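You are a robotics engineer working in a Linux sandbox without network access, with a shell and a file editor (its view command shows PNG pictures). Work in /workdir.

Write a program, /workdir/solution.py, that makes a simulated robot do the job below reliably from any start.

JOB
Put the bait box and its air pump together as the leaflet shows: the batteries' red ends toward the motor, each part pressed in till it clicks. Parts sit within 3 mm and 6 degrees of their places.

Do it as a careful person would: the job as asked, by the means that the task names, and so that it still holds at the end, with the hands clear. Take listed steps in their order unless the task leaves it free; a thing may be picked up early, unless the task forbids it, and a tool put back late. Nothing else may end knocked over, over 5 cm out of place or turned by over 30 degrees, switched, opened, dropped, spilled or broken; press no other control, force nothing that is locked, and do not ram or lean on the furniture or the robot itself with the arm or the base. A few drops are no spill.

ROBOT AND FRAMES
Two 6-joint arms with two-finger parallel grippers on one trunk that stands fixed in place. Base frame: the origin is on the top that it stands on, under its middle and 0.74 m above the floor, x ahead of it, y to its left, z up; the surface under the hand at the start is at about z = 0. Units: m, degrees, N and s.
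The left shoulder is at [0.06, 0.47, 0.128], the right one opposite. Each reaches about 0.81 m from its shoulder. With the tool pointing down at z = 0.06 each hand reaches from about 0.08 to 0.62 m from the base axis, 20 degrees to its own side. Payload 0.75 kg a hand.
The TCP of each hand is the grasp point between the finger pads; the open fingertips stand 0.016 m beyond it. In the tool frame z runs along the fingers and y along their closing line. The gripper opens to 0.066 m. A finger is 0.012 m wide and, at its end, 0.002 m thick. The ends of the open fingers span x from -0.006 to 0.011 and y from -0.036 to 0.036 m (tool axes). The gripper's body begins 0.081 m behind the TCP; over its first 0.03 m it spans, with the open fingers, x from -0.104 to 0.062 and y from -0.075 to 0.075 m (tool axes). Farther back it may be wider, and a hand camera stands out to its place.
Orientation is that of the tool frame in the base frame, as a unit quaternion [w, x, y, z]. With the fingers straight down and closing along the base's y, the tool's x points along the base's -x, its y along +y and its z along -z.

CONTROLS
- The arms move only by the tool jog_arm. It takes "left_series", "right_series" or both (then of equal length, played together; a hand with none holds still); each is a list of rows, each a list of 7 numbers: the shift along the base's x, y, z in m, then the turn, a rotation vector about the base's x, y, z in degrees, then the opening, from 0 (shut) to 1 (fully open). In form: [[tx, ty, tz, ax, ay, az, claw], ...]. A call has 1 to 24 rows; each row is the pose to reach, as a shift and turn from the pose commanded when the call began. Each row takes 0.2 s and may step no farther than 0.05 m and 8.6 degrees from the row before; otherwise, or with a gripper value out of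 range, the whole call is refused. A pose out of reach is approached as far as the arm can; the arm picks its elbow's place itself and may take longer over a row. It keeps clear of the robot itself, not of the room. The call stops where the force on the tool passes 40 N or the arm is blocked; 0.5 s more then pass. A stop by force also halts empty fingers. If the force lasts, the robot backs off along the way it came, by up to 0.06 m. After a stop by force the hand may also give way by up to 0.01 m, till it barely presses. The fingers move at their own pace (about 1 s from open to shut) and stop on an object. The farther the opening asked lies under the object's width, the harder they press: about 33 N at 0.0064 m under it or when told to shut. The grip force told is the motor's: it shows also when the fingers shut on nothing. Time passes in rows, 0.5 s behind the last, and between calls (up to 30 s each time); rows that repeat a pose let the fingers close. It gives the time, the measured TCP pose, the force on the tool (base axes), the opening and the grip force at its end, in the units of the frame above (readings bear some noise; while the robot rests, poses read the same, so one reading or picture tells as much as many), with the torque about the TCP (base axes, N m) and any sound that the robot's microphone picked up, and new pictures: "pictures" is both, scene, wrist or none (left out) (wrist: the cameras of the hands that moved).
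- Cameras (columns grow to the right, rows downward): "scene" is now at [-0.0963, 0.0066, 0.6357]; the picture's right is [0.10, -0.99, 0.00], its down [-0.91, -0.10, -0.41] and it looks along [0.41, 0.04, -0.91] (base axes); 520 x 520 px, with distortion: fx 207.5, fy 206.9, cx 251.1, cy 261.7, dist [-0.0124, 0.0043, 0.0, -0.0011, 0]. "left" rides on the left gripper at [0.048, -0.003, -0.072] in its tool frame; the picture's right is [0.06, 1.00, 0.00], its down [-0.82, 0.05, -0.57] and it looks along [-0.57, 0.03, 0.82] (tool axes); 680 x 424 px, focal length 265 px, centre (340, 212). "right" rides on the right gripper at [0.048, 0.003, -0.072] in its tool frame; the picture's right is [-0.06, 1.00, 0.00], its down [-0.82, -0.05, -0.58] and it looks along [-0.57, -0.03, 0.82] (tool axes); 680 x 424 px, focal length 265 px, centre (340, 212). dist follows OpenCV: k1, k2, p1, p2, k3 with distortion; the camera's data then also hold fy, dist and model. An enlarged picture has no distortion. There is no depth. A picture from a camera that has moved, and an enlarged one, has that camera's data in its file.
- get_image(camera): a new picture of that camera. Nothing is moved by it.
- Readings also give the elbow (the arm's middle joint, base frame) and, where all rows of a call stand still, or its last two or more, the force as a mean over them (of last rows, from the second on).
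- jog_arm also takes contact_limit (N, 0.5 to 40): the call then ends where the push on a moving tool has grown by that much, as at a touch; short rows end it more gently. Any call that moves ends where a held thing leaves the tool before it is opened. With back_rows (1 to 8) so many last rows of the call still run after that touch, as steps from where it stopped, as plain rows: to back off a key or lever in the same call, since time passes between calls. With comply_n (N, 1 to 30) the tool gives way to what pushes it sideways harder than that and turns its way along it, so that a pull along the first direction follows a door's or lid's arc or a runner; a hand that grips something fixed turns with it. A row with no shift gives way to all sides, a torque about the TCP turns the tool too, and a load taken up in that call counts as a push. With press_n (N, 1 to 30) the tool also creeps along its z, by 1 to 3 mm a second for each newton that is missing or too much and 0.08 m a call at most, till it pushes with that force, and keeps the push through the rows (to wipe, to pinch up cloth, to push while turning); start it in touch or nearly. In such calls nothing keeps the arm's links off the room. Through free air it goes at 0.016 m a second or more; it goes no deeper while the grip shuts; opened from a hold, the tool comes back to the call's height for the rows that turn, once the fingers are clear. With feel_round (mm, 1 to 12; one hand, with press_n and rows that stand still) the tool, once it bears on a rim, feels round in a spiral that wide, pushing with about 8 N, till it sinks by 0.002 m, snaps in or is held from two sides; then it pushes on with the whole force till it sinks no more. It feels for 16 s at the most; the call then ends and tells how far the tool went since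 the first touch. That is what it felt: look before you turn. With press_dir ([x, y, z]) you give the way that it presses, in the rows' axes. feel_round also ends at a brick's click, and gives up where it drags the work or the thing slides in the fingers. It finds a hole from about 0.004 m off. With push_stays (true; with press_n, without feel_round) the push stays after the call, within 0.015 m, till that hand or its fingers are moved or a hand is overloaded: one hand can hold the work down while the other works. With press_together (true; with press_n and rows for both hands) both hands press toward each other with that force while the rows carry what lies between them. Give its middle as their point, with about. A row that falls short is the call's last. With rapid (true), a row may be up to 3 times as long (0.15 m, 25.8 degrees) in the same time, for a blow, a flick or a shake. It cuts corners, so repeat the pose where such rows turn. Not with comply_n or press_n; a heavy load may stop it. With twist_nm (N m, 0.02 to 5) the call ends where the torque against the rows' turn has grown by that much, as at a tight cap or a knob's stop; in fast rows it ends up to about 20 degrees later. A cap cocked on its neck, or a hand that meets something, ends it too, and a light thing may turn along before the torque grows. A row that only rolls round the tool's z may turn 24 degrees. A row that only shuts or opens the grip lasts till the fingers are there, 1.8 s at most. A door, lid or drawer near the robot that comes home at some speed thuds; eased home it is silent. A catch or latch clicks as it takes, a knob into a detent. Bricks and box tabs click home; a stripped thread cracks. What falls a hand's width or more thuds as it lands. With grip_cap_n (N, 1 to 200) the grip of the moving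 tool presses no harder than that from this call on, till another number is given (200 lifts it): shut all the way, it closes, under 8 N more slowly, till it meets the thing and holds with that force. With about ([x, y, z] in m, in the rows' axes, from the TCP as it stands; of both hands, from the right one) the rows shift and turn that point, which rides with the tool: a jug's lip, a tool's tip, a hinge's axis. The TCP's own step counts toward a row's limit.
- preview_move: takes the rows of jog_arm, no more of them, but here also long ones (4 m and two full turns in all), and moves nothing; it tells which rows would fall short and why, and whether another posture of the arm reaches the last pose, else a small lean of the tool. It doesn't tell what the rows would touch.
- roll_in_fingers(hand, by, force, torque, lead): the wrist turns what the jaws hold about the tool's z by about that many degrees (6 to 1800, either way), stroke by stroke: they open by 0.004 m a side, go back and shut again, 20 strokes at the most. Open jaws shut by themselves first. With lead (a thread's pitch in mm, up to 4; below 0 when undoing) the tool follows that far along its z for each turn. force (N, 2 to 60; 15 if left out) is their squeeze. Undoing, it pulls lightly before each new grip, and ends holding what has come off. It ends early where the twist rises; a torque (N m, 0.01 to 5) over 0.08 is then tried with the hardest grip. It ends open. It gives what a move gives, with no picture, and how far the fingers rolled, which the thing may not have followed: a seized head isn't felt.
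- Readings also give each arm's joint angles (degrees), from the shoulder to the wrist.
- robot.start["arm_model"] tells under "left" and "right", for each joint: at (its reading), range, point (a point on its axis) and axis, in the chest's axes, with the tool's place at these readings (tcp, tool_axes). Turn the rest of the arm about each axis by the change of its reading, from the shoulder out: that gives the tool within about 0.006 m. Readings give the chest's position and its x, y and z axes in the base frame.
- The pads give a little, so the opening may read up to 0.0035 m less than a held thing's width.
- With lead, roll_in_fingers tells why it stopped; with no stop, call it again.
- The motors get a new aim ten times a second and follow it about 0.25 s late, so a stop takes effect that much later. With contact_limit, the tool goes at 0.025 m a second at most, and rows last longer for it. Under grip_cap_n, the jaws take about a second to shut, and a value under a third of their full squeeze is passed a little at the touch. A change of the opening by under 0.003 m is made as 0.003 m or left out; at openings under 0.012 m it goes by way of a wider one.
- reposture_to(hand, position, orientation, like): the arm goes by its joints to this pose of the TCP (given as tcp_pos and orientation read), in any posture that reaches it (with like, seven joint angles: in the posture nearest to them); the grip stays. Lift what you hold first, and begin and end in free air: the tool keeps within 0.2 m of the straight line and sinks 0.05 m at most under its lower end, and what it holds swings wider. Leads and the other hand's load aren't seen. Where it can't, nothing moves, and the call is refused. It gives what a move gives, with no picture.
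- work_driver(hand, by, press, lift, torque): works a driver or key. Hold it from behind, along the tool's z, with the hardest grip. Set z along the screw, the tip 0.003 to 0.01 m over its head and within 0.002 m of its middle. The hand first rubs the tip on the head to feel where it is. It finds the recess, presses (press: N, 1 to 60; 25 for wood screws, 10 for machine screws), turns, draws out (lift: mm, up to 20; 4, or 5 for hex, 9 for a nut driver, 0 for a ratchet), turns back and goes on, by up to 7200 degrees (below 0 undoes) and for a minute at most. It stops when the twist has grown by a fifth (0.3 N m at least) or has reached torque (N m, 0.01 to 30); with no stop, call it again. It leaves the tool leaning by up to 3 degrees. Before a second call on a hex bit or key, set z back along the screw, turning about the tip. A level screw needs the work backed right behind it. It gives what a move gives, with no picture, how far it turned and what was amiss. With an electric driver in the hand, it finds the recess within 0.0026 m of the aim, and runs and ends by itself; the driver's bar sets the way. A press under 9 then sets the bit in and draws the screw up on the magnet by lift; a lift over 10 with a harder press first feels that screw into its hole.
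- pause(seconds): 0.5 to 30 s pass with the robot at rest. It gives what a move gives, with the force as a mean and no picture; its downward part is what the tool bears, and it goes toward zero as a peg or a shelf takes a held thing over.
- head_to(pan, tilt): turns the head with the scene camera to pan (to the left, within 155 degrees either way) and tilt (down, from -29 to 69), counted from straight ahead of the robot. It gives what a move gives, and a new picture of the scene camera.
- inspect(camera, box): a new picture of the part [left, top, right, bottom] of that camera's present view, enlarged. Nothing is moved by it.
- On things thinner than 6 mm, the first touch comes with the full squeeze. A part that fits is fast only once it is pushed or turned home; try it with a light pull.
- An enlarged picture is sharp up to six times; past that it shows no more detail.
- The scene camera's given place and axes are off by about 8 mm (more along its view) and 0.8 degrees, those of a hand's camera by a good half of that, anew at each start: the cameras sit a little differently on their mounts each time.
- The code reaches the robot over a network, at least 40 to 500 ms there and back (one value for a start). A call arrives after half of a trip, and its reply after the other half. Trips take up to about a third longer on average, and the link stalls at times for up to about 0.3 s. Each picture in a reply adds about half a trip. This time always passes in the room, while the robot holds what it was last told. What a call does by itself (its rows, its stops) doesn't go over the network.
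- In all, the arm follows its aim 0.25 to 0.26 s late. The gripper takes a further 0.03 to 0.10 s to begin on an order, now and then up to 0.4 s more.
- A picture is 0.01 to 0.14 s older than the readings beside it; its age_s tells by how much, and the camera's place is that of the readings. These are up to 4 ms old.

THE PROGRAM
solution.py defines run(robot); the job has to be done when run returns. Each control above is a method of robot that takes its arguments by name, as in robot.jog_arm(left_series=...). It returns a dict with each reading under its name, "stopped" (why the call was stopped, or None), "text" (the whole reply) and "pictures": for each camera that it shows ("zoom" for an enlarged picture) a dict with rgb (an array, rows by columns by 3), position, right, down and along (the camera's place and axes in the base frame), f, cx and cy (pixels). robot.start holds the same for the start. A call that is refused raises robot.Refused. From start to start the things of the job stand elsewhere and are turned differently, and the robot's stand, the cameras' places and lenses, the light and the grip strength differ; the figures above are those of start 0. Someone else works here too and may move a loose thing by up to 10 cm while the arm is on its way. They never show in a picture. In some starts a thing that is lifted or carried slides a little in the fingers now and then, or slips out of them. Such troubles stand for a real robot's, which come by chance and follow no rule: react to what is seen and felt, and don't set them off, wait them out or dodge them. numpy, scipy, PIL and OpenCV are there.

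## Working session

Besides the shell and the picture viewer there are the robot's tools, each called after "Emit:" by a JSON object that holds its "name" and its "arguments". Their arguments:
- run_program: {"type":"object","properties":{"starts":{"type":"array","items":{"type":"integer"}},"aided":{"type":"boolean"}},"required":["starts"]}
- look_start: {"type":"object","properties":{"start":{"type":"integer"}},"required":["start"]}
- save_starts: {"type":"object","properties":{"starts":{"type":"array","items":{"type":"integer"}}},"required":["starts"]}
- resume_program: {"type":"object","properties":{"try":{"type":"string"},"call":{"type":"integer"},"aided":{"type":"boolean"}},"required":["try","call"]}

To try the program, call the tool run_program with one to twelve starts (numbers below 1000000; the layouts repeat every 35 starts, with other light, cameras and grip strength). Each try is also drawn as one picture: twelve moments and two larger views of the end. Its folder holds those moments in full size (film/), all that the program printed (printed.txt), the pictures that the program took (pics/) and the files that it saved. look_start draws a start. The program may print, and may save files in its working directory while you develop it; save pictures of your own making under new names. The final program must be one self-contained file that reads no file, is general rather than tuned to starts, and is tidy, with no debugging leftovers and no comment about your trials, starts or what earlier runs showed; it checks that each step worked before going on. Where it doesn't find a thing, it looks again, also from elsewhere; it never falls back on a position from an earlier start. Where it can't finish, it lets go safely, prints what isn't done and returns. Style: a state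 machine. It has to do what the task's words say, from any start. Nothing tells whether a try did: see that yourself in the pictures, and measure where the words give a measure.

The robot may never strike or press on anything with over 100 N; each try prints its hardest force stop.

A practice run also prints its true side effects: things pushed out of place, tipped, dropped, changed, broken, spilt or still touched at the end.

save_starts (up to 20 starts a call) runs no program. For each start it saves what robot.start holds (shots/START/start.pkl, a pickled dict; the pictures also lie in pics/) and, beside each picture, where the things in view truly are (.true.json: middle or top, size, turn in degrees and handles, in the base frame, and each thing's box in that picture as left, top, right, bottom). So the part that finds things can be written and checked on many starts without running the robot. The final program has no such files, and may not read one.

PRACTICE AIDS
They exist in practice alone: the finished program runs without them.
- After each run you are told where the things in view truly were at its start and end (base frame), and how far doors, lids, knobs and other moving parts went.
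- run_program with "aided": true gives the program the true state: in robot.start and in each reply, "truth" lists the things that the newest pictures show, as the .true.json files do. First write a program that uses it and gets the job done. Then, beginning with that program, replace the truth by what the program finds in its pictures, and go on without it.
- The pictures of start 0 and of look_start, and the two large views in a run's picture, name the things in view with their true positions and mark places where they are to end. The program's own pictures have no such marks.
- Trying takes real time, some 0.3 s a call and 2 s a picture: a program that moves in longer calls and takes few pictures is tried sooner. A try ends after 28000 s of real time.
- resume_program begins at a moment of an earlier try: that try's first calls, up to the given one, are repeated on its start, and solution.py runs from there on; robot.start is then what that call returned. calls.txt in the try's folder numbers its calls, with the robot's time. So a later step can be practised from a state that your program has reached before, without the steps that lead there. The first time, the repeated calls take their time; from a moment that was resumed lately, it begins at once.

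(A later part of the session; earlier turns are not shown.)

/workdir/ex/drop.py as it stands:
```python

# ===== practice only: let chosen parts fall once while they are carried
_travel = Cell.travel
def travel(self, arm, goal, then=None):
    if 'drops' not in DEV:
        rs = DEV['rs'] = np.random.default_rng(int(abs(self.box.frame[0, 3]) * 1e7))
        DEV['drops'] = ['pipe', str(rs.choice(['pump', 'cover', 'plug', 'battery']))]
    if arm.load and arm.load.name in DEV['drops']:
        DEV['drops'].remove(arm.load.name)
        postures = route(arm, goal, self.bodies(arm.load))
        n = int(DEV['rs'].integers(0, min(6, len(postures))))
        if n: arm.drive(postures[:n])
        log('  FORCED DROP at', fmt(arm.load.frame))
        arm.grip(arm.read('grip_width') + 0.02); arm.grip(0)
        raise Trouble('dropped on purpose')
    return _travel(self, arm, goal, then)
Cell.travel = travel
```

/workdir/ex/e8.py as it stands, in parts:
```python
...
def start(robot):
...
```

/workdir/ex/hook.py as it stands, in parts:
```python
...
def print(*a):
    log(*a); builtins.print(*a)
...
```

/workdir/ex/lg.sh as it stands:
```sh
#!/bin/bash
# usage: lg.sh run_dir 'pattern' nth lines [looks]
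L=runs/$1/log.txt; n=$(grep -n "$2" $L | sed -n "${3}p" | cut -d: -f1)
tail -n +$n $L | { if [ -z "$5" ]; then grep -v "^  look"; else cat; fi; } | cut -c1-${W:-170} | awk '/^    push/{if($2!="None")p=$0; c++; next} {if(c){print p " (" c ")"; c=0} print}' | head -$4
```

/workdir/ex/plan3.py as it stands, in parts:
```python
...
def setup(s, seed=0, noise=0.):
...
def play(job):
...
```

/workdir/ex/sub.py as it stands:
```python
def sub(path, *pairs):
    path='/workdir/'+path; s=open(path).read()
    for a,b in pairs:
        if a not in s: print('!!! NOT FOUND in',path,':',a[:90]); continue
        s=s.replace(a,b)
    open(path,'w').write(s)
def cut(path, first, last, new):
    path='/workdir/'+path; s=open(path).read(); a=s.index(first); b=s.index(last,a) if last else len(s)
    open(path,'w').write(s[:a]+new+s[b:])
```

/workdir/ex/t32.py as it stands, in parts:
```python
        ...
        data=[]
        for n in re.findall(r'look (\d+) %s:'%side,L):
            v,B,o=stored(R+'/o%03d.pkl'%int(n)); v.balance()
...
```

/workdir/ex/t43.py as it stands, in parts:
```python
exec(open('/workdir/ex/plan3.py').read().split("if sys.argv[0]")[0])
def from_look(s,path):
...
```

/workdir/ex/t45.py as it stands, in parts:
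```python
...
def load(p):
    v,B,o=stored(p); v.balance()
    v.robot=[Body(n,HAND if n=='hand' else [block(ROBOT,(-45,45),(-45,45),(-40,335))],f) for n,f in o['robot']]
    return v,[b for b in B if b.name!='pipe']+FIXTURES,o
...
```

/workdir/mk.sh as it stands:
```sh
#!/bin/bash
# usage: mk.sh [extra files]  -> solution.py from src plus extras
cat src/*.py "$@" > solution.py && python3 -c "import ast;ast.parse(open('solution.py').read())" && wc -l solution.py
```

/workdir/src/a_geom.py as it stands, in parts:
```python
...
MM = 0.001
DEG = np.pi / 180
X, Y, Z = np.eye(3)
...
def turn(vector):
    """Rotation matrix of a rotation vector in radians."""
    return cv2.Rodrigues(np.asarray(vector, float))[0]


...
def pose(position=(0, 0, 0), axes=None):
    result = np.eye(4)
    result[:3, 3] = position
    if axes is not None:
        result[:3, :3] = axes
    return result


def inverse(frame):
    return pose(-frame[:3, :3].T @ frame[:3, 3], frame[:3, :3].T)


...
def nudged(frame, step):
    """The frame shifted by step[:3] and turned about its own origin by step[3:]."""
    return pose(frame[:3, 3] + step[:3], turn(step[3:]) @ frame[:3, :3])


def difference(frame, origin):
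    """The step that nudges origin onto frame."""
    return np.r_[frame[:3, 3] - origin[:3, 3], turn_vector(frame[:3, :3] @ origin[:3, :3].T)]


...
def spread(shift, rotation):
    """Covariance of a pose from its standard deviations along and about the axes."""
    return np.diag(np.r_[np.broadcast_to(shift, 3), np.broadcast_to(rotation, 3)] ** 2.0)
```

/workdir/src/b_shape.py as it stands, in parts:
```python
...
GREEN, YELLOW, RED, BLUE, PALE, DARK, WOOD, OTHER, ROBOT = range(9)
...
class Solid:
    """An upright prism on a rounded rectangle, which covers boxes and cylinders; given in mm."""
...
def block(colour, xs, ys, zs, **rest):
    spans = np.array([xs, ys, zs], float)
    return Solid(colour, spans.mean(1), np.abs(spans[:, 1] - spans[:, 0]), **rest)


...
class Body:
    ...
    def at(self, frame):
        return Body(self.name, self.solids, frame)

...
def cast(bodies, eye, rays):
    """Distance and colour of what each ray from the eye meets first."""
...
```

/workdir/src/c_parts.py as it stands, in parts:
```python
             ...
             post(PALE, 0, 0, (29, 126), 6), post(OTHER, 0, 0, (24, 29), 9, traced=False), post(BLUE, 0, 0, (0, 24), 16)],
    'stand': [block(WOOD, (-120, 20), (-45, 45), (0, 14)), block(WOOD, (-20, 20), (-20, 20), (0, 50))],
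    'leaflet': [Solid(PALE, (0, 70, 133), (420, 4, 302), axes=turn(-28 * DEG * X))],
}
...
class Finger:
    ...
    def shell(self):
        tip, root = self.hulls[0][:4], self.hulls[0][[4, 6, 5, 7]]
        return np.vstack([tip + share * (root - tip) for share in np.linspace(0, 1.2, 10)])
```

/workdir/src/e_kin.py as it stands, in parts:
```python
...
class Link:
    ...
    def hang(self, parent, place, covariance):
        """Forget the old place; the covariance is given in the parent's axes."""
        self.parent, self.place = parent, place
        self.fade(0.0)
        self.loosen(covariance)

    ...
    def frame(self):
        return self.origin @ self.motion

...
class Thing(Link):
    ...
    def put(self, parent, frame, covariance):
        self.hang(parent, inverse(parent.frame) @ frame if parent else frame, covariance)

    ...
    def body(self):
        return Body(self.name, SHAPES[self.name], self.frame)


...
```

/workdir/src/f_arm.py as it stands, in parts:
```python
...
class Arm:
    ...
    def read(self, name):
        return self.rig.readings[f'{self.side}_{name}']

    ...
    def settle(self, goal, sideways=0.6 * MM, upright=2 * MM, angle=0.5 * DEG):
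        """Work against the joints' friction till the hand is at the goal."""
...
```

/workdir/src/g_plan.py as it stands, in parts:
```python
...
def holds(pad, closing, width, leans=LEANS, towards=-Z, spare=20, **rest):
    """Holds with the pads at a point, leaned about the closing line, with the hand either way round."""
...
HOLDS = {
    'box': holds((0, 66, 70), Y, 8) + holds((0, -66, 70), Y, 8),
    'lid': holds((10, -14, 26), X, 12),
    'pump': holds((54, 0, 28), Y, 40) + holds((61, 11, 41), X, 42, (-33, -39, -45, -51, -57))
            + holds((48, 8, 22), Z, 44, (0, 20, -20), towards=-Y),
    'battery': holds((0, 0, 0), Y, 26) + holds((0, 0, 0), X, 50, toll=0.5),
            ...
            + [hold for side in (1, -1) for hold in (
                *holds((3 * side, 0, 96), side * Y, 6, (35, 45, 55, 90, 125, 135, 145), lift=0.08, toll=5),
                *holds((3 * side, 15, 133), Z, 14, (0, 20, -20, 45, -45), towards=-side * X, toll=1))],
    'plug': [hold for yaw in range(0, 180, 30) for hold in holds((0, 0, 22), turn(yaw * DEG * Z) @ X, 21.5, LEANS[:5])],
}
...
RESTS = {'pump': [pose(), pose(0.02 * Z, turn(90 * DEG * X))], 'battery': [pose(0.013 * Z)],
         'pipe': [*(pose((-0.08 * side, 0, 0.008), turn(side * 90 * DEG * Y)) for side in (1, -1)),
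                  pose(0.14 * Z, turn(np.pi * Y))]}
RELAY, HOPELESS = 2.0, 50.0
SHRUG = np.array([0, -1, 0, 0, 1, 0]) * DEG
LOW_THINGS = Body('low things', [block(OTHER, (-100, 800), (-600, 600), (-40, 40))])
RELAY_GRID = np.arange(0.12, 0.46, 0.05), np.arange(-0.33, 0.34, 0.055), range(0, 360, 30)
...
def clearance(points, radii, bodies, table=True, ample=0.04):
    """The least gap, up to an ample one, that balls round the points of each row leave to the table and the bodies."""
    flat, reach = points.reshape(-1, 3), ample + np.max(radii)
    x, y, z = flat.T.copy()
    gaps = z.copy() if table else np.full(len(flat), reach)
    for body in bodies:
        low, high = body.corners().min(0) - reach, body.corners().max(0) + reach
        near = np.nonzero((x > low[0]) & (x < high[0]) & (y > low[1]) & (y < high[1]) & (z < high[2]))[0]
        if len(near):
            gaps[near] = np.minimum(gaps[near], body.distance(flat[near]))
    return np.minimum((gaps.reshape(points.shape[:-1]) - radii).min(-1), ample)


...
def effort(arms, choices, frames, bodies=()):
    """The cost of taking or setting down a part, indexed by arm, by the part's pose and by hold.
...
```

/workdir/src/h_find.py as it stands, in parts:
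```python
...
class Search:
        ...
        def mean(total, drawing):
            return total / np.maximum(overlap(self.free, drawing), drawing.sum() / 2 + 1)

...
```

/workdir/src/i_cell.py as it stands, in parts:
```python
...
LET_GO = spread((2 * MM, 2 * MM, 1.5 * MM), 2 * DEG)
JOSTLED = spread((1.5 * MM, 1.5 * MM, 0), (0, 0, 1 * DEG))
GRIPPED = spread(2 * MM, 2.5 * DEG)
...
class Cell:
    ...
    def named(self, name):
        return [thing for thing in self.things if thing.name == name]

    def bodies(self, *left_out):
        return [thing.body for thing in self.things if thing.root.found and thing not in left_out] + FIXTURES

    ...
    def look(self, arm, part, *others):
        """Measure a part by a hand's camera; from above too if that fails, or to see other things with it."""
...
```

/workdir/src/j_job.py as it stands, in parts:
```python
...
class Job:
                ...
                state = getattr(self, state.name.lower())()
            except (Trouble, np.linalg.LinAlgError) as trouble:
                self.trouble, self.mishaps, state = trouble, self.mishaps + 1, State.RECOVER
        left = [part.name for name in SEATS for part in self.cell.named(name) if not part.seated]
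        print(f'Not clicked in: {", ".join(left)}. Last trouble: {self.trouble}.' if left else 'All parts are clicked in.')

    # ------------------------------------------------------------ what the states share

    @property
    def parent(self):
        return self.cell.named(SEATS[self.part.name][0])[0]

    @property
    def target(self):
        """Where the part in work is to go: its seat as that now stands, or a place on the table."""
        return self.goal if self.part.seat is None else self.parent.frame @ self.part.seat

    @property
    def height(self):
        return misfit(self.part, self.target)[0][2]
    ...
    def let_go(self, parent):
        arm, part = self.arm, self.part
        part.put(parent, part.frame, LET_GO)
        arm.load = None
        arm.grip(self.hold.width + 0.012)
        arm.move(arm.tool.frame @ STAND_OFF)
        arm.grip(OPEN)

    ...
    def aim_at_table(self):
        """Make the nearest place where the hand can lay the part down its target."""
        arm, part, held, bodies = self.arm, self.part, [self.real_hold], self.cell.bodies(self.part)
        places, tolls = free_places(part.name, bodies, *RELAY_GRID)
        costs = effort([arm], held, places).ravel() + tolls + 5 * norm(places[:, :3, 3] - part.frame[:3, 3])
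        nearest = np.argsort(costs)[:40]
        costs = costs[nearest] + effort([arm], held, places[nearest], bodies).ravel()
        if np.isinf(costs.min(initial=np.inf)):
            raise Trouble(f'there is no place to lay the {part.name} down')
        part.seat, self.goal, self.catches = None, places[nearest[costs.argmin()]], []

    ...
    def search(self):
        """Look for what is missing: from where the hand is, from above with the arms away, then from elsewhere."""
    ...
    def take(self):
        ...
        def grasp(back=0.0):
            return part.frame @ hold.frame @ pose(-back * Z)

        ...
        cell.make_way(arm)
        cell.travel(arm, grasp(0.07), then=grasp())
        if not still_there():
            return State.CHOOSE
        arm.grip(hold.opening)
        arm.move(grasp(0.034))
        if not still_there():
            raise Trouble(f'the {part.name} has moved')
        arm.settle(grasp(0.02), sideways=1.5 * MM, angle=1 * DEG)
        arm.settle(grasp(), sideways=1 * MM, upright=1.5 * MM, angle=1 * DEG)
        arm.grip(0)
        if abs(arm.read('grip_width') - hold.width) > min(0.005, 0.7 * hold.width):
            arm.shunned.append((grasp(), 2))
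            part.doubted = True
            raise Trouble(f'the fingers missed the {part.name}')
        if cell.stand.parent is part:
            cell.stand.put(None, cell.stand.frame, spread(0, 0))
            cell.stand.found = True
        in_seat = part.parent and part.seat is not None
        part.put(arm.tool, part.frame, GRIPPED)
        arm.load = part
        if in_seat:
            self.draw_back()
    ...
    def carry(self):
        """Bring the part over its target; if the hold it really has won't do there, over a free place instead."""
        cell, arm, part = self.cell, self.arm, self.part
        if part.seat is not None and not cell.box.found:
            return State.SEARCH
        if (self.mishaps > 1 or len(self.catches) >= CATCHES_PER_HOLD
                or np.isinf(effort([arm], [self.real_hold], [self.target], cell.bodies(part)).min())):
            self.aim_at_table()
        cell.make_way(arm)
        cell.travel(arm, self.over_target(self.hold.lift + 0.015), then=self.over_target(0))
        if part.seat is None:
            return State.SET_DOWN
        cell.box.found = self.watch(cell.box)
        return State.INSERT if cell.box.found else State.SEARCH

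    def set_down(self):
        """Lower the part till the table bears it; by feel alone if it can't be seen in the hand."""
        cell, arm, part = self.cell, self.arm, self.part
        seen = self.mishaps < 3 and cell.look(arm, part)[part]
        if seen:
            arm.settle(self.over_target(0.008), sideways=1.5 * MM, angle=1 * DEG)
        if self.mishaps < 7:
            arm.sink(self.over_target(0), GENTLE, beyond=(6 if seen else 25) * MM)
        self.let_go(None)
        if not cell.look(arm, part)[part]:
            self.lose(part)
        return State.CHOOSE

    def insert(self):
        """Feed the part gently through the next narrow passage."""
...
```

```bash
cd /workdir && cp -r src src_bak_020 && cat > ex/e12.py <<'EOF'
import sys; sys.path.insert(0,'/workdir/ex')
from sub import *
sub('src/c_parts.py', ("""    'stand': [block(WOOD, (-120, 20), (-45, 45), (0, 14)), block(WOOD, (-20, 20), (-20, 20), (0, 50))],
""", """    'stand': [block(WOOD, (-120, 20), (-45, 45), (0, 8)), block(WOOD, (-20, 20), (-20, 20), (0, 50)),
              *(Solid(WOOD, (x, y, 11), (8, 7, 6)) for x in (-105, -65) for y in (-37.5, -10.5, 10.5, 37.5))],
"""))
sub('src/g_plan.py',
("""                *holds((3 * side, 0, 96), side * Y, 6, (35, 45, 55, 90, 125, 135, 145), lift=0.08, toll=5),
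                *holds((3 * side, 15, 133), Z, 14, (0, 20, -20, 45, -45), towards=-side * X, toll=1))],
""", """                *holds((3.5 * side, 0, 96), side * Y, 6, (35, 45, 55, 90, 125, 135, 145), lift=0.08, toll=5),
                *holds((3.5 * side, 0, 60), side * Y, 6, (55, 90, 125), toll=5),
                *holds((3 * side, 0, 12), side * Y, 16, (55, 90, 125), toll=5),
                *holds((3 * side, 15, 133), Z, 14, (0, 20, -20, 45, -45), towards=-side * X, toll=1),
                *holds((3 * side, 64, 126), Z, 28, (0, 30, -30), towards=-side * X, toll=2))],
"""),
("""    gaps = z.copy() if table else np.full(len(flat), reach)
""", """    gaps = z + GRAZE if table else np.full(len(flat), reach)
"""),
("""RELAY, HOPELESS = 2.0, 50.0
""", """RELAY, HOPELESS = 2.0, 50.0
GRAZE = 3 * MM  # how much lower than the top of the table a fingertip may be aimed
"""))
sub('src/i_cell.py',
("""JOSTLED = spread(""", """LAID_DOWN = spread((2 * MM, 2 * MM, 0.4 * MM), (0.3 * DEG, 0.3 * DEG, 2 * DEG))
JOSTLED = spread("""))
sub('src/j_job.py',
("""    @property
    def real_hold(self):
        return replace(self.hold, frame=inverse(self.part.place))
""", """    def effort_as_held(self, frames, bodies=()):
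        \"\"\"The cost of bringing the part to just over each of these poses, in the hold that it really has.\"\"\"
        hold = replace(self.hold, frame=inverse(self.part.place))
        return effort([self.arm], [hold], pose(GRAZE * Z) @ np.array(frames), bodies).ravel()
"""),
("""        arm, part, held, bodies = self.arm, self.part, [self.real_hold], self.cell.bodies(self.part)
""", """        part, bodies = self.part, self.cell.bodies(self.part)
"""),
("costs = effort([arm], held, places).ravel() + tolls", "costs = self.effort_as_held(places) + tolls"),
("effort([arm], held, places[nearest], bodies).ravel()", "self.effort_as_held(places[nearest], bodies)"),
("np.isinf(effort([arm], [self.real_hold], [self.target], cell.bodies(part)).min())", "np.isinf(self.effort_as_held([self.target], cell.bodies(part))[0])"),
("""        arm.settle(grasp(0.02), sideways=1.5 * MM, angle=1 * DEG)
""", """        arm.shunned.append((grasp(), 2))
        arm.settle(grasp(0.02), sideways=1.5 * MM, angle=1 * DEG)
"""),
("""            arm.shunned.append((grasp(), 2))
            part.doubted = True
""", """            part.doubted = True
"""),
("""        self.let_go(None)
        if not cell.look(arm, part)[part]:
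""", """        self.let_go(None)
        part.put(None, nudged(self.goal, difference(part.frame, self.goal) * (1, 1, 0, 0, 0, 1)), LAID_DOWN)
        if not cell.look(arm, part)[part]:
"""))
EOF
python3 ex/e12.py && ./mk.sh && cat ex/plan3.py ex/t43.py ex/rev.py && grep -n "FORCED DROP\|locate pipe\|hold .* from" runs/020_start35/log.txt | tail -8
```

```text
2010 solution.py
__name__='x'; exec(open('/workdir/ex/plan_test.py').read())
def setup(s, seed=0, noise=0.):
    rig,B=world(s); job=Job(rig.robot); cell=job.cell; rs=np.random.default_rng(seed); used=[]
    for t in cell.things:
        b=next((b for b in B if b.name==t.name and b not in used),None)
        if b is None:
            if t.name=='leaflet': t.hang(None,pose((0.56,0.02,0),turn(-90*DEG*Z)),spread(0,0)); t.found=True
            continue
        used.append(b)
        if t.name=='stand': continue
        t.hang(None,nudged(b.frame,np.r_[rs.normal(size=2)*noise*MM,0,0,0,rs.normal()*noise*DEG/3]),spread(0,0)); t.found=True
    return job
def play(job):
    cell=job.cell; row=[]
    for i in range(25):
        st=job.choose()
        if st is not State.TAKE: break
        p=job.part
        c=effort([job.arm],[job.hold],[p.frame],cell.bodies(p)).min()+effort([job.arm],[job.hold],[job.goal],cell.bodies(p)).min()
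        row.append('%s%s%d%s%.0f'%(p.name[:3],job.arm.side[0].upper(),HOLDS[p.name].index(job.hold),':' if p.seat is not None else '~',c))
        if p is cell.box: row[-1]+='(%d,%d)'%(norm((job.goal-p.frame)[:2,3])/MM,difference(job.goal,p.frame)[5]/DEG)
        if cell.stand.parent is p: cell.stand.put(None,cell.stand.frame,spread(0,0)); cell.stand.found=True
        if p.seat is None: p.put(None,job.goal,spread(0,0))
        else: p.put(job.parent,job.target,spread(0,0)); p.seated=True
    return row, all(p.seated for p in cell.parts[1:])
if sys.argv[0].endswith('plan3.py'):
    noise=float(sys.argv[1])
    for s in map(int,sys.argv[2:]):
        t0=time.time(); job=setup(s,s,noise); row,ok=play(job); lid=job.cell.lid.frame
        print('%2d'%s,'ok  ' if ok else 'FAIL',' '.join(row),'lid(%.2f,%.2f,%d)'%(*lid[:2,3],heading(lid)/DEG),'%.0fs'%(time.time()-t0),flush=True)
exec(open('/workdir/ex/plan3.py').read().split("if sys.argv[0]")[0])
def from_look(s,path):
    job=setup(s); o=pickle.load(open(path,'rb')); used=[]
    for n,f in o['things']:
        t=next(t for t in job.cell.things if t.name==n and t not in used); used.append(t)
        if n!='stand': print(n,(difference(f,t.frame)/U).round(0)) if n in('box','leaflet','lid') else 0; t.hang(None,f,spread(0,0))
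    return job
if sys.argv[0].endswith('t43.py'):
    job=from_look(int(sys.argv[1]),sys.argv[2]); print(play(job)); cell=job.cell; arms=job.rig.arms
    print('box take',effort(arms,HOLDS['box'],[cell.box.frame],cell.bodies(cell.box)).min((1,2)), effort(arms,HOLDS['box'],[cell.box.frame]).min((1,2)))
    for seat in SEATS['lid'][1][0]: print('lid put',effort(arms,HOLDS['lid'],[cell.box.frame@seat],cell.bodies(cell.lid)).min((1,2)),effort(arms,HOLDS['lid'],[cell.box.frame@seat]).min((1,2)))
# helpers to replay stored looks
exec(open('/workdir/ex/dev.py').read())
def unpack(r): r=dict(r); r['pictures']={k:{**p,'rgb':cv2.imdecode(p['rgb'],-1)} for k,p in r['pictures'].items()}; return r
class Cam:
    colour_cast=0
    def __init__(s,f): s.frame=f
def stored(path):
    o=pickle.load(open(path,'rb')); dec=lambda a: cv2.imdecode(a,-1) if a.ndim<=2 and a.shape[-1]!=680 and a.shape[-1]!=520 else a
    v=View(dict(rgb=dec(o['rgb']),f=o['focal'],cx=o['centre'][0]+.5,cy=o['centre'][1]+.5),Cam(o['frame'])); v.masked=dec(o['masked'])
    B=[Body(n,SHAPES[n],f) for n,f in o['things']]
    return v,B,o
def overlay(view, bodies, others=(),k=1):
    im = cv2.resize(view.rgb,None,fx=k,fy=k,interpolation=cv2.INTER_CUBIC)
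    for b in bodies:
        e = visible_edges(view, [b], [o for o in [*bodies, *others] if o is not b])
        if len(e.points) == 0: continue
        pix, out, sc = e.projected(); off, s = e.candidates(5)
        ok = ((np.abs(off) < 2.2 * np.hypot(.5, .2 * MM * sc)[:, None]) & (s > .15)).any(1)
        for p, g in zip(pix, ok): cv2.circle(im, tuple(np.rint(((p+.5)*k-.5) * 8).astype(int)), 10, (0, 255, 255) if g else (255, 0, 255), -1, cv2.LINE_AA, 3)
    return im
184:  hold 2 from [365  23  13]/[ 0  0 71] to [194  47 115]/[0 0 1] seat
191:  FORCED DROP at [349  41 133]/[ 0  0 69]
201:  hold 1 from [ 309 -296   13]/[  0   0 130] to [139  46 115]/[0 0 1] seat
247:  hold 7 from [350  41  13]/[ 0  0 71] to [194  46 115]/[0 0 2] seat
290:  hold 1 from [507 289   0]/[  0   0 132] to [167  45 101]/[0 0 1] seat
353:  hold 6 from [ 424 -291    9]/[ -2   2 -92] to [252 -19  23]/[0 0 1] seat
360:  FORCED DROP at [ 421 -227   96]/[   4   12 -107]
365:  locate pipe False 1.9s
```

```bash
cd /workdir && cat > ex/t52.py <<'EOF'
# replan from the first stored look that knows the fallen pipe
import re
exec(open('/workdir/ex/plan3.py').read().split("if sys.argv[0]")[0])
def fallen(run,s):
    L=open(f'/workdir/runs/{run}_start{s}/log.txt').read(); L=L[L.rindex('FORCED DROP'):]
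    for n in re.findall(r'look (\d+) ',L):
        o=pickle.load(open(f'/workdir/runs/{run}_start{s}/o{int(n):03d}.pkl','rb'))
        if any(k=='pipe' for k,f in o['things']): break
    job=setup(s%35); used=[]; cell=job.cell
    for n,f in o['things']:
        t=next(t for t in cell.things if t.name==n and t not in used); used.append(t); t.hang(None,f,spread(0,0)); t.found=True
        t.seated=n in('lid','pump','battery','cover')
    cell.named('plug')[0].seated=True
    return job
if __name__ and sys.argv[0].endswith('t52.py'):
  for s in map(int,sys.argv[2:]):
    job=fallen(sys.argv[1],s); cell=job.cell; f=cell.pipe.frame; t0=time.time()
    e=effort(job.rig.arms,HOLDS['pipe'],[f],cell.bodies(cell.pipe))
    print(s,'stone',(carry(f,(0,0,.012))/MM).round(),'bar',(carry(f,(0,0,.133))/MM).round(),(carry(f,(0,.066,.133))/MM).round(),'feasible',np.isfinite(e).sum(),play(job),'%.0fs'%(time.time()-t0),flush=True)
EOF
export OMP_NUM_THREADS=1; (python3 ex/t52.py 020 35 37 39 41 > /tmp/a.txt 2>&1 &  python3 ex/t52.py 020 42 44 46 48 > /tmp/b.txt 2>&1; wait); cat /tmp/a.txt /tmp/b.txt
```

```text
35 stone [ 475. -242.   16.] bar [ 446. -359.    7.] [ 510. -375.    7.] feasible 9 (['pipR83~4', 'pipR58:15'], True) 6s
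37 stone [ 326. -229.   21.] bar [ 332. -229.  142.] [ 398. -231.  138.] feasible 20 (['pipR1:2'], True) 0s
39 stone [ 400. -301.   21.] bar [ 406. -301.  142.] [ 472. -305.  138.] feasible 18 (['pipR1:1'], True) 0s
41 stone [ 410. -192.   20.] bar [484. -97.   6.] [ 536. -137.    7.] feasible 8 (['pipR54~11', 'pipR16:15'], True) 4s
42 stone [ 367. -209.   16.] bar [ 480. -250.    8.] [ 503. -188.    7.] feasible 15 (['pipR83~4', 'pipL58:16'], True) 4s
44 stone [ 381. -277.   21.] bar [ 387. -279.  142.] [ 450. -299.  138.] feasible 18 (['pipR4:2'], True) 0s
46 stone [ 370. -217.   23.] bar [ 477. -164.    9.] [ 507. -223.    9.] feasible 15 (['pipR40~4', 'pipR32~15', 'pipR67~15', 'pipL58:15'], True) 8s
48 stone [ 389. -138.   17.] bar [496. -82.   7.] [ 527. -141.    7.] feasible 5 (['pipR22~15', 'pipL80~15', 'pipL58:15'], True) 8s
```

```bash
cd /workdir && sed -n '/FORCED DROP at/,$p' runs/020_start37/log.txt | tail -42 | cut -c1-200
```

```text
    push 0.0 [-0.6  0.5 10.9  0.3  0.3 -0.1] [-6.4, 9.2, -1.7] 0.0388
    push 1.8 [-0.6  0.4 10.8  0.3  0.2 -0.2] [-3.3, 3.8, 0.3] 0.0388
    push 4.1 [ 0.2  0.5  9.2  0.4  0.  -0.1] [4.3, -5.5, 2.1] 0.0388
    push 4.7 [-0.2  0.4  8.9  0.2  0.1 -0.5] [2.9, -2.6, 2.2] 0.0388
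    push 6.8 [-0.2  0.4  8.2  0.2  0.2 -0.3] [4.7, -6.5, 2.9] 0.0388
    push 8.4 [-0.2  1.1  7.5  0.3  0.1 -0.2] [4.0, -4.9, 1.7] 0.0388
    push 10.1 [-0.6  1.9  4.2  0.6  0.3  0.1] [5.8, -7.2, 2.6] 0.0388
    push 8.3 [-0.7  1.8  2.6  0.4  0.1 -0.1] [3.2, -3.0, 4.5] 0.0388
    push 8.9 [-0.9  1.3 -0.   0.4  0.3 -0.3] [4.1, -3.7, 13.2] 0.0388
    push 8.1 [-0.6  1.  -0.2  0.1  0.3 -0.1] [5.6, -2.1, 16.9] 0.0388
    push 10.4 [-0.6  1.2 -0.2  0.2  0.5  0. ] [-5.1, 8.4, 10.0] 0.0388
    push 13.0 [-0.5  1.2 -0.1  0.3  0.4  0. ] [1.2, -0.5, 17.0] 0.0388
    push 15.5 [-0.6  1.2 -0.4  0.2  0.2  0. ] [-0.7, 1.4, 17.0] 0.0388
  call 393 t513 {} stopped: None {'heard': 'snap'} F [4.0, -4.3, 20.9] w 0.0388
    push 17.8 [-0.3  1.6 -1.4  0.3  0.2 -0.3] [4.0, -4.3, 20.9] 0.0388
    push None [-0.4  1.7 -1.2  0.3  0.2 -0.3] [-4.7, 6.0, -0.9] 0.0388
== CHECK cover left call 397 t 518 
  look 88 left: lid 0.95/408 d1.4,0.4 x0; cove 0.91/246 d0.8,0.9 x0; plug 0.98/232 d0.5,0.1 x0
  look 89 scene: box 0.61/189 d1.6,0.1 x0; lid 1.00/684 d0.1,0.1 x0; pump 0.92/311 d0.9,0.2 x1; cove 1.00/286 d0.9,0.5 x1; plug 1.00/116 d0.9,0.0 x0
  checked True True [ 0.  -0.  -0.3] [ 0.5  0.1 -0.3]
  TRUTH bait box [255  41  43] y-123 t0; bait box lid [255  41  97] y-123 t0; air pump [287  20 120] y-123 t0; battery [284  15 115] y-123 t11; battery [314  61 116] y-123 t3; battery cover [299  38 1
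== CHOOSE cover left call 399 t 518 
== TAKE pipe right call 399 t 518 
  hold 5 from [ 325 -229    8]/[ -2   2 -92] to [197   4  23]/[   0   -1 -123] seat
  look 90 right: pipe 0.89/136 d1.5,0.0 x1
  look 91 right: pipe 1.00/152 d0.7,0.2 x0
  settle 1 [ 4.6 -1.2 12.9 -0.   0.3 -0.2] -> [ 0.3 -1.  -0.3 -0.   0.1 -0.2]
  settle 2 [ 6.3 -1.2 18.8 -0.   0.1 -0.2] -> [-0.7 -0.   0.5 -0.1 -0.3  0.3]
  look 92 right: box 0.87/52 d0.3,0.0 x0; pipe 0.88/88 d5.1,1.7 x0
== CARRY pipe right call 412 t 538 
  FORCED DROP at [ 297 -157  112]/[   0   -2 -102]
  call 414 t542 {} stopped: None {'heard': 'thud'} F [6.4, 4.7, -1.0] w 0.0328
  TROUBLE dropped on purpose
== RECOVER pipe right call 415 t 543 
== SEARCH pipe right call 417 t 546 
  locate pipe False 1.0s
  look 93 right: 
  TRUTH bait box [255  41  43] y-123 t0; bait box lid [255  41  97] y-123 t0; air pump [287  20 120] y-123 t0; battery [284  15 115] y-123 t11; battery [314  61 116] y-123 t3; battery cover [299  38 1
== CHOOSE pipe right call 419 t 546 
== FINISH pipe right call 419 t 546 
Not clicked in: pipe, plug. Last trouble: no hand can bring the pipe to its place.
| lid(l0) | pump(r18) press | battery(r7) !the right arm would fall short! recover | battery(l3) !dropped on purpose! recover search | battery(l3) | battery(r2) set_down | battery(r3) | cover(l2) | pi
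```

```bash
cd /workdir && python3 - <<'EOF'
import sys; sys.path.insert(0,'ex')
from sub import *
sub('ex/t52.py',("L=L[L.rindex('FORCED DROP'):]","L=L[:L.rindex('FORCED DROP')]+'@@'+L[L.rindex('FORCED DROP'):]; L=L.split('@@')[1]; L=L[:re.search('== (TAKE|FINISH)',L).start()]"),
("for n in re.findall(r'look (\\d+) ',L):","for n in re.findall(r'look (\\d+) ',L)[::-1]:"))
EOF
ls runs/020_start37 | tail -12; sed -n '/FORCED DROP at/,$p' runs/020_start39/log.txt | tail -12 | cut -c1-200;  grep -a TRUTH runs/020_start37/log.txt | tail -1
```

```text
o089.pkl
o090.jpg
o090.pkl
o091.jpg
o091.pkl
o092.jpg
o092.pkl
o093.jpg
o093.pkl
pics
printed.txt
solution.py
  look 134 right: 
  look 135 right: 
  locate pipe False 0.8s
  look 136 right: 
  look 137 right: box 1.00/100 d2.2,0.2 x1; lid 1.00/92 d1.6,0.2 x3; cove 1.00/48 d0.4,0.1 x0
  locate pipe False 2.3s
  look 138 right: 
  TRUTH bait box [193  21  43] y75 t0; bait box lid [193  21  97] y-105 t0; air pump [230  11 120] y-105 t0; battery [243  59 116] y-104 t5; battery [229   6 115] y-105 t55; battery cover [236  32 119
== CHOOSE pipe right call 509 t 574 
== FINISH pipe right call 509 t 574 
Not clicked in: pipe, plug. Last trouble: no hand can bring the pipe to its place.
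| box(l1) refit- set_down refit- | lid(l0) | pump(r25) set_down | pump(r18) press | battery(r3) refit- refit- !the battery has moved! recover search | battery(r3) !dropped on purpose! recover search |
  TRUTH bait box [255  41  43] y-123 t0; bait box lid [255  41  97] y-123 t0; air pump [287  20 120] y-123 t0; battery [284  15 115] y-123 t11; battery [314  61 116] y-123 t3; battery cover [299  38 119] y56 t0; air pipe [ 350 -178   16] y-143 t69; hatch plug [467 220  15] y-70 t0
```

```bash
cd /workdir && cat > ex/t53.py <<'EOF'
# synthetic fallen pipes on and beside the stand
exec(open('/workdir/ex/plan3.py').read().split("if sys.argv[0]")[0])
def lying(cell,rs):
    B=cell.bodies(cell.pipe); P=np.array([(0,0,.012),(0,0,.133),(0,.066,.126)]); r=np.array([.008,.007,.007])
    while True:
        c=carry(cell.stand.frame,(rs.normal(-.05,.05),rs.normal(0,.05),0))
        f=pose(c*[1,1,0],turn(rs.uniform(0,6.28)*Z))@RESTS['pipe'][rs.integers(2)]
        W=carry(f,P); h=cast([cell.stand.body],np.zeros(3),np.zeros((0,3)))
        h=np.array([max(0,1-cast([cell.stand.body],w*[1,1,0]+Z,-Z[None])[0][0]) for w in W])
        if h.max()>.02: continue
        T=np.c_[W[:,:2],h+r]; R=Rotation.align_vectors(T-T.mean(0),P-P.mean(0))[0].as_matrix(); f=pose(T.mean(0)-R@P.mean(0),R)
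        if clearance(cell.pipe.body.at(f).shell(.005)[None],0,B,table=False)[0]>-0.001: return f
for s in map(int,sys.argv[1:]):
    job=setup(s); cell=job.cell; row,ok=play(job); rs=np.random.default_rng(s); out=[]; plug=cell.named('plug')[0]
    for k in range(4):
        f=lying(cell,rs); f=nudged(f,rs.normal(size=6)*[0,0,1*MM,.5*DEG,.5*DEG,0])
        cell.pipe.put(None,f,spread(0,0)); cell.pipe.seated=False
        n=np.isfinite(effort(job.rig.arms,HOLDS['pipe'],[f],cell.bodies(cell.pipe))).sum()
        row,ok=play(job); out.append(('' if ok else 'FAIL(%d,%d n%d) '%(*carry(f,(0,.02,.1))[:2]/MM,n))+' '.join(r[3:] for r in row[:5]))
    print('%2d'%s,' | '.join(out),flush=True)
EOF
export OMP_NUM_THREADS=1; (timeout 550 python3 ex/t53.py 0 1 2 3 4 5 6 7 8 9 > /tmp/a.txt 2>&1 & timeout 550 python3 ex/t53.py 10 11 12 13 14 15 16 17 18 19 > /tmp/b.txt 2>&1; wait); cat /tmp/a.txt /tmp/b.txt
```

```text
 0 R40~4 R32~15 R75~15 L58:16 | R23~16 R75~15 L58:16 | R33~16 R75~15 L58:16 | R30~11 R32~15 R75~15 L58:16
 1 R38~15 R74~15 R58:17 | R82~4 L58:16 | R22~15 R74~15 R58:17 | L39~15 L67~15 L58:16
 2 R83~3 L58:17 | R82~3 L58:17 | R22~14 R16:16 | R79~11 L58:17
 3 R38~15 R80~15 L58:16 | R23~16 R80~15 L58:16 | R84~4 L58:16 | R82~3 L58:16
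 4 R83~3 L58:17 | R41~3 L32~15 L67~15 L58:16 | R40~4 L32~15 L67~15 L58:16 | R82~4 L58:17
 5 R40~4 R16:15 | R16:15 | R80~15 R25~15 R16:15 | R41~4 R16:15
 6 R18:19 | R37~11 R16:15 | R82~4 L58:16 | R84~5 L58:16
 7 R72~11 L58:17 | R82~4 L58:17 | R83~3 L58:17 | R82~3 L58:17
 8 R18:15 | R41~3 R16:15 | R86~4 R61:16 | R31~11 R16:15
 9 R41~3 L18:15 | R45~6 L18:15 | R40~5 L18:15 | R51~7 L18:15
10 R45~7 R16:16 | R79~12 R67~14 R32~15 R16:16 | L34~17 R16:17 | R18:19
11 R41~4 L38~15 L67~15 L58:16 | L58:16 | R82~4 L58:16 | R25~14 R67~15 L58:16
12 R83~3 L58:16 | R36~11 R32~14 R74~15 L58:16 | R32~15 R74~15 L58:16 | R22~14 R74~15 L58:16
13 R38~15 R75~15 L58:17 | R39~16 R75~15 L58:17 | R65~14 L58:16 | R62~12 R96~8 L58:16
14 R41~3 R32~15 R75~15 L58:16 | R83~4 L58:17 | R39~16 R75~15 L58:16 | R38~15 R75~15 L58:16
15 R41~4 R16:15 | R36~11 R16:15 | R87~5 L58:17 | R16:16
16 R82~4 L61:19 | R83~4 L61:19 | R83~3 L61:19 | R83~4 L61:19
17 R18:18 | R19:17 | R40~3 R16:16 | R40~4 R16:16
18 R83~3 L58:16 | R83~4 L58:16 | R83~3 L58:16 | R82~4 L58:16
19 R96~9 L58:16 | R86~6 L58:16 | R79~13 L58:17 | R86~5 L58:16
```

```bash
cd /workdir && grep -n "== TAKE pipe" -A1 runs/020_start48/log.txt | grep hold | cut -c1-150; n=$(grep -c "== TAKE pipe" runs/020_start48/log.txt); W=190 ex/lg.sh 020_start48 '== INSERT pipe' 1 90 1
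```

```text
359-  hold 0 from [ 419 -215    9]/[ -2   2 -79] to [127  26  24]/[   0    0 -178] seat
376-  hold 22 from [ 378 -143   20]/[-117  -29 -107] to [420   0 140]/[-127  127    0] table
399-  hold 49 from [420  -1 140]/[-128  125    2] to [230 261   8]/[-47  81  47] table
420-  hold 52 from [232 263   8]/[-47  82  46] to [190 165   8]/[ 0 90  0] table
439-  hold 52 from [191 163   5]/[ 1 89  2] to [190 165   8]/[ 0 90  0] table
460-  hold 53 from [191 163   5]/[-1 89  0] to [190 165   8]/[ 0 90  0] table
512-  hold 53 from [192 163   4]/[-1 88  0] to [190 165   8]/[ 0 90  0] table
563-  hold 53 from [193 165   4]/[ 0 88 -1] to [190 165   8]/[ 0 90  0] table
615-  hold 53 from [191 168   4]/[ 0 89 -1] to [190 165   8]/[ 0 90  0] table
635-  hold 40 from [189 166  11]/[-1 90 -1] to [126  25  24]/[   0    0 -178] seat
661-  hold 53 from [183 172   9]/[ 10  91 -10] to [190 165   8]/[ 0 90  0] table
713-  hold 53 from [183 172   5]/[ 10  88 -11] to [190 165   8]/[ 0 90  0] table
757-  hold 40 from [184 173   7]/[  8  85 -13] to [126  24  24]/[   1    0 -178] seat
777-  hold 53 from [189 165   6]/[ 0 90  0] to [190 165   8]/[ 0 90  0] table
829-  hold 53 from [191 166   5]/[ 0 89 -1] to [190 165   8]/[ 0 90  0] table
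881-  hold 43 from [192 164   4]/[ 0 88 -1] to [126  24  24]/[   1    0 -178] seat
== INSERT pipe left call 949 t 1128 
  settle 3 [-0.4 -2.  13.1  1.5  2.2 -0.7] -> [ 0.1 -0.5  0.8 -0.2 -0.1 -0. ]
  look 173 left: pump 1.00/51 d0.9,0.1 x0; pipe 0.67/98 d0.9,0.0 x0
  look 174 scene: box 1.00/253 d2.1,0.0 x0; lid 0.97/560 d0.2,0.0 x0; pump 0.94/244 d1.0,0.0 x0; cove 0.96/247 d1.1,0.2 x2; pipe 0.94/404 d0.6,0.0 x1
  misfit [-0.2  0.1 84.9] [ 0.2  0.1 -0.1] in hand [ 1.6 -0.1  1.4  0.3 -1.3 -0.4] w 0.0052
  settle 7 [-0.3 -0.3  9.7 -0.2 -0.1 -0.1] -> [ 0.4  0.7 -1.2  0.4  0.1  0.1]
    push 2.7 [ 0.5  1.1 -0.7  0.  -0.3 -0.1] [2.4, -3.6, 2.6] 0.0052 (10)
  look 175 left: lid 1.00/91 d1.2,0.2 x0; pump 0.93/96 d0.4,0.1 x0; cove 1.00/53 d0.4,0.1 x0; NO-pipe 0.46/57 d9.3,3.5 x0
  refit pipe False [0. 0. 0. 0. 0. 0.]
  look 176 left: 
  look 177 scene: box 0.97/248 d2.5,0.2 x1; lid 0.99/514 d0.6,0.0 x0; pump 0.95/232 d1.4,0.0 x0; cove 0.94/187 d0.2,0.0 x0; pipe 0.94/365 d1.5,0.4 x0
  misfit [-0.  -1.3 56.3] [-0.1 -0.1 -0.3] in hand [ 0.8 -0.   1.6  0.3 -0.9 -0.2] w 0.0052
== INSERT pipe left call 973 t 1150 
  settle 2 [-0.2  1.3 32.4  0.1  0.1 -0.3] -> [-0.   0.7 -0.8  0.1 -0.   0.1]
  look 178 left: lid 0.96/177 d0.7,0.0 x1; pump 0.76/105 d0.3,0.0 x0; cove 1.00/77 d0.4,0.1 x1; pipe 0.65/80 d0.9,0.0 x0
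  look 179 scene: box 0.99/250 d2.2,0.0 x0; lid 0.99/538 d0.1,0.0 x0; pump 0.97/203 d0.9,0.1 x0; cove 0.62/108 d1.2,0.1 x0; pipe 0.99/243 d1.2,0.2 x1
  misfit [ 0.  -0.7 23.3] [-0.2  0.1  0.1] in hand [ 0.3 -0.1  1.   0.3 -1.  -0.1] w 0.0052
  settle 1 [-0.2  0.7  7.5  0.2 -0.1  0.1] -> [ 0.1 -0.1  0.3 -0.  -0.  -0.2]
    push 0 [-0.1  0.4 -0.6  0.4  0.3  0. ] [-6.6, 11.1, -0.6] 0.0052 (5)
  look 180 left: lid 0.97/182 d2.4,0.4 x3; NO-pump 0.38/26 d0.8,0.5 x2; cove 0.95/67 d2.1,0.9 x10; NO-pipe 0.32/24 d2.1,0.7 x0
  refit pipe False [0. 0. 0. 0. 0. 0.]
  look 181 left: 
  look 182 scene: box 0.96/250 d3.1,0.9 x8; lid 1.00/511 d0.5,0.3 x2; pump 1.00/191 d1.8,0.0 x0; NO-cove 0.53/78 d1.2,0.1 x0; pipe 1.00/215 d2.9,0.8 x0
  misfit [-0.2 -0.2  3.6] [-0.   0.6  0.3] in hand [ 2.  -0.5  1.2  0.  -1.7 -0.1] w 0.0052
== INSERT pipe left call 985 t 1161 
== PUSH pipe left call 985 t 1161 
    push 6 [ 0.8 -1.2 -4.7 -1.8 -0.  -0.5] [1.5, -3.7, 11.4] 0.0052 (9)
  look 183 left: lid 0.94/139 d1.9,0.6 x2; NO-pump 0.55/20 d0.8,0.5 x3; cove 1.00/41 d0.8,0.5 x3
  refit pipe False [0. 0. 0. 0. 0. 0.]
  look 184 left: 
  look 185 scene: box 0.93/249 d3.6,0.9 x10; lid 1.00/493 d0.5,0.2 x1; pump 0.85/185 d2.4,0.0 x0; NO-cove 0.48/69 d0.6,0.0 x0; pipe 1.00/225 d0.8,1.1 x4
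  misfit [-0.8 -0.6 -1.5] [ 2.5 -0.5  0.3] in hand [ 2.6 -0.3  0.8 -0.4 -1.7 -0.8] w 0.0052
== CHECK pipe left call 999 t 1178 
  look 186 left: lid 0.90/166 d0.4,0.1 x0; pump 0.90/151 d0.9,0.1 x1; cove 0.97/120 d0.4,0.1 x0; NO-pipe 0.42/50 d9.5,1.7 x9
  refit pipe False [0. 0. 0. 0. 0. 0.]
  look 187 left: 
  look 188 scene: box 0.98/248 d2.4,0.1 x0; lid 0.99/735 d0.1,0.1 x0; pump 0.95/186 d1.9,0.0 x0; cove 0.92/172 d1.1,0.0 x1; AGAIN; pipe 0.97/227 d0.8,0.3 x0
  checked False False [-0.4 -2.3 -2. ] [ 6.5 -0.3  3.7]
  TRUTH bait box [191   4  43] y2 t0; bait box lid [191   4  97] y-178 t0; air pump [192 -34 120] y-178 t0; battery [187 -34 115] y-178 t2; battery [242 -33 115] y-178 t1; battery cover [214
== PRESS pipe left call 1001 t 1178 
  look 189 left: lid 1.00/92 d1.0,0.1 x1; pump 0.86/200 d0.3,0.0 x0; cove 0.99/315 d0.6,0.2 x3; pipe 1.00/128 d2.0,1.1 x2
  settle 1 [ 1.2 -1.3 26.8  2.4 -1.1 -1.2] -> [-0.   0.7  2.  -0.  -0.1  0.1]
  settle 3 [-0.   0.7 16.  -0.  -0.1  0.1] -> [-0.3 -0.4  1.  -0.2  0.   0.1]
    push 34 [-1.3  0.9  3.2  0.   0.1 -0.1] [2.0, -12.8, 33.6] 0.0 (20)
== CHECK pipe left call 1032 t 1215 
  look 190 left: lid 1.00/76 d0.4,0.0 x0; pump 0.87/184 d0.4,0.1 x0; cove 0.99/316 d0.6,0.1 x2; pipe 1.00/112 d5.8,2.8 x1
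  look 191 scene: box 0.98/248 d1.8,0.0 x0; lid 0.99/458 d0.3,0.0 x0; pump 0.98/145 d1.1,0.0 x0; pipe 1.00/108 d1.1,0.4 x0
  checked False False [ 0.3 -2.4 -1.5] [5.8 2.7 1.3]
  TRUTH bait box [191   4  43] y2 t0; bait box lid [191   4  97] y-178 t0; air pump [192 -34 120] y-178 t0; battery [187 -34 115] y-178 t3; battery [242 -32 115] y-178 t1; battery cover [214
== PRESS pipe left call 1034 t 1215 
  look 192 left: lid 1.00/76 d0.3,0.0 x0; pump 0.87/192 d0.2,0.0 x0; cove 1.00/324 d0.4,0.1 x2; pipe 1.00/120 d0.9,0.5 x0
  settle 1 [ 0.2 -0.8 28.1  0.  -0.1  0.1] -> [-0.6  1.1 -0.8  0.3  0.1 -0.3]
  settle 1 [-0.6  1.1 13.2  0.3  0.1 -0.3] -> [ 0.1  0.8 -1.8 -0.1 -0.2  0.3]
    push 34 [-1.4  2.2  3.   0.4  0.3 -0.3] [2.0, -12.0, 31.7] 0.0 (19)
== CHECK pipe left call 1061 t 1243 
  look 193 left: lid 1.00/68 d0.8,0.3 x0; pump 0.89/200 d0.2,0.0 x0; cove 1.00/324 d0.4,0.1 x1; pipe 1.00/112 d1.0,0.6 x0
  look 194 scene: box 0.97/243 d2.2,0.0 x0; lid 0.98/466 d0.3,0.0 x0; pump 0.98/150 d0.9,0.0 x0; pipe 1.00/130 d0.9,0.4 x0
  checked False False [ 0.4 -2.2 -1.4] [5.2 3.1 1.7]
  TRUTH bait box [191   5  43] y2 t0; bait box lid [191   5  97] y-178 t0; air pump [192 -33 120] y-178 t0; battery [186 -33 115] y-178 t3; battery [241 -32 115] y-178 t1; battery cover [214
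== CHOOSE pipe left call 1063 t 1243 
== FINISH pipe right call 1063 t 1243 
Not clicked in: pipe, plug. Last trouble: the pipe did not click in.
| lid(l1) | pump(r25) set_down | pump(r17) press | battery(r1) !dropped on purpose! recover search | battery(r1) | battery(r0) | cover(l7) catch19 | pipe(r0) !dropped on purpose! recover sea
```

```bash
cd /workdir && python3 - <<'EOF'
import sys; sys.path.insert(0,'ex')
from sub import *
sub('ex/drop.py',("int(abs(self.box.frame[0, 3]) * 1e7)","int(self.rig.robot.start['pictures']['scene']['rgb'].sum())"),
("['pump', 'cover', 'plug', 'battery']","['pump', 'cover', 'plug', 'pump', 'cover', 'lid']"))
EOF
./mk.sh ex/hook.py ex/drop.py
```

```text
2155 solution.py
```

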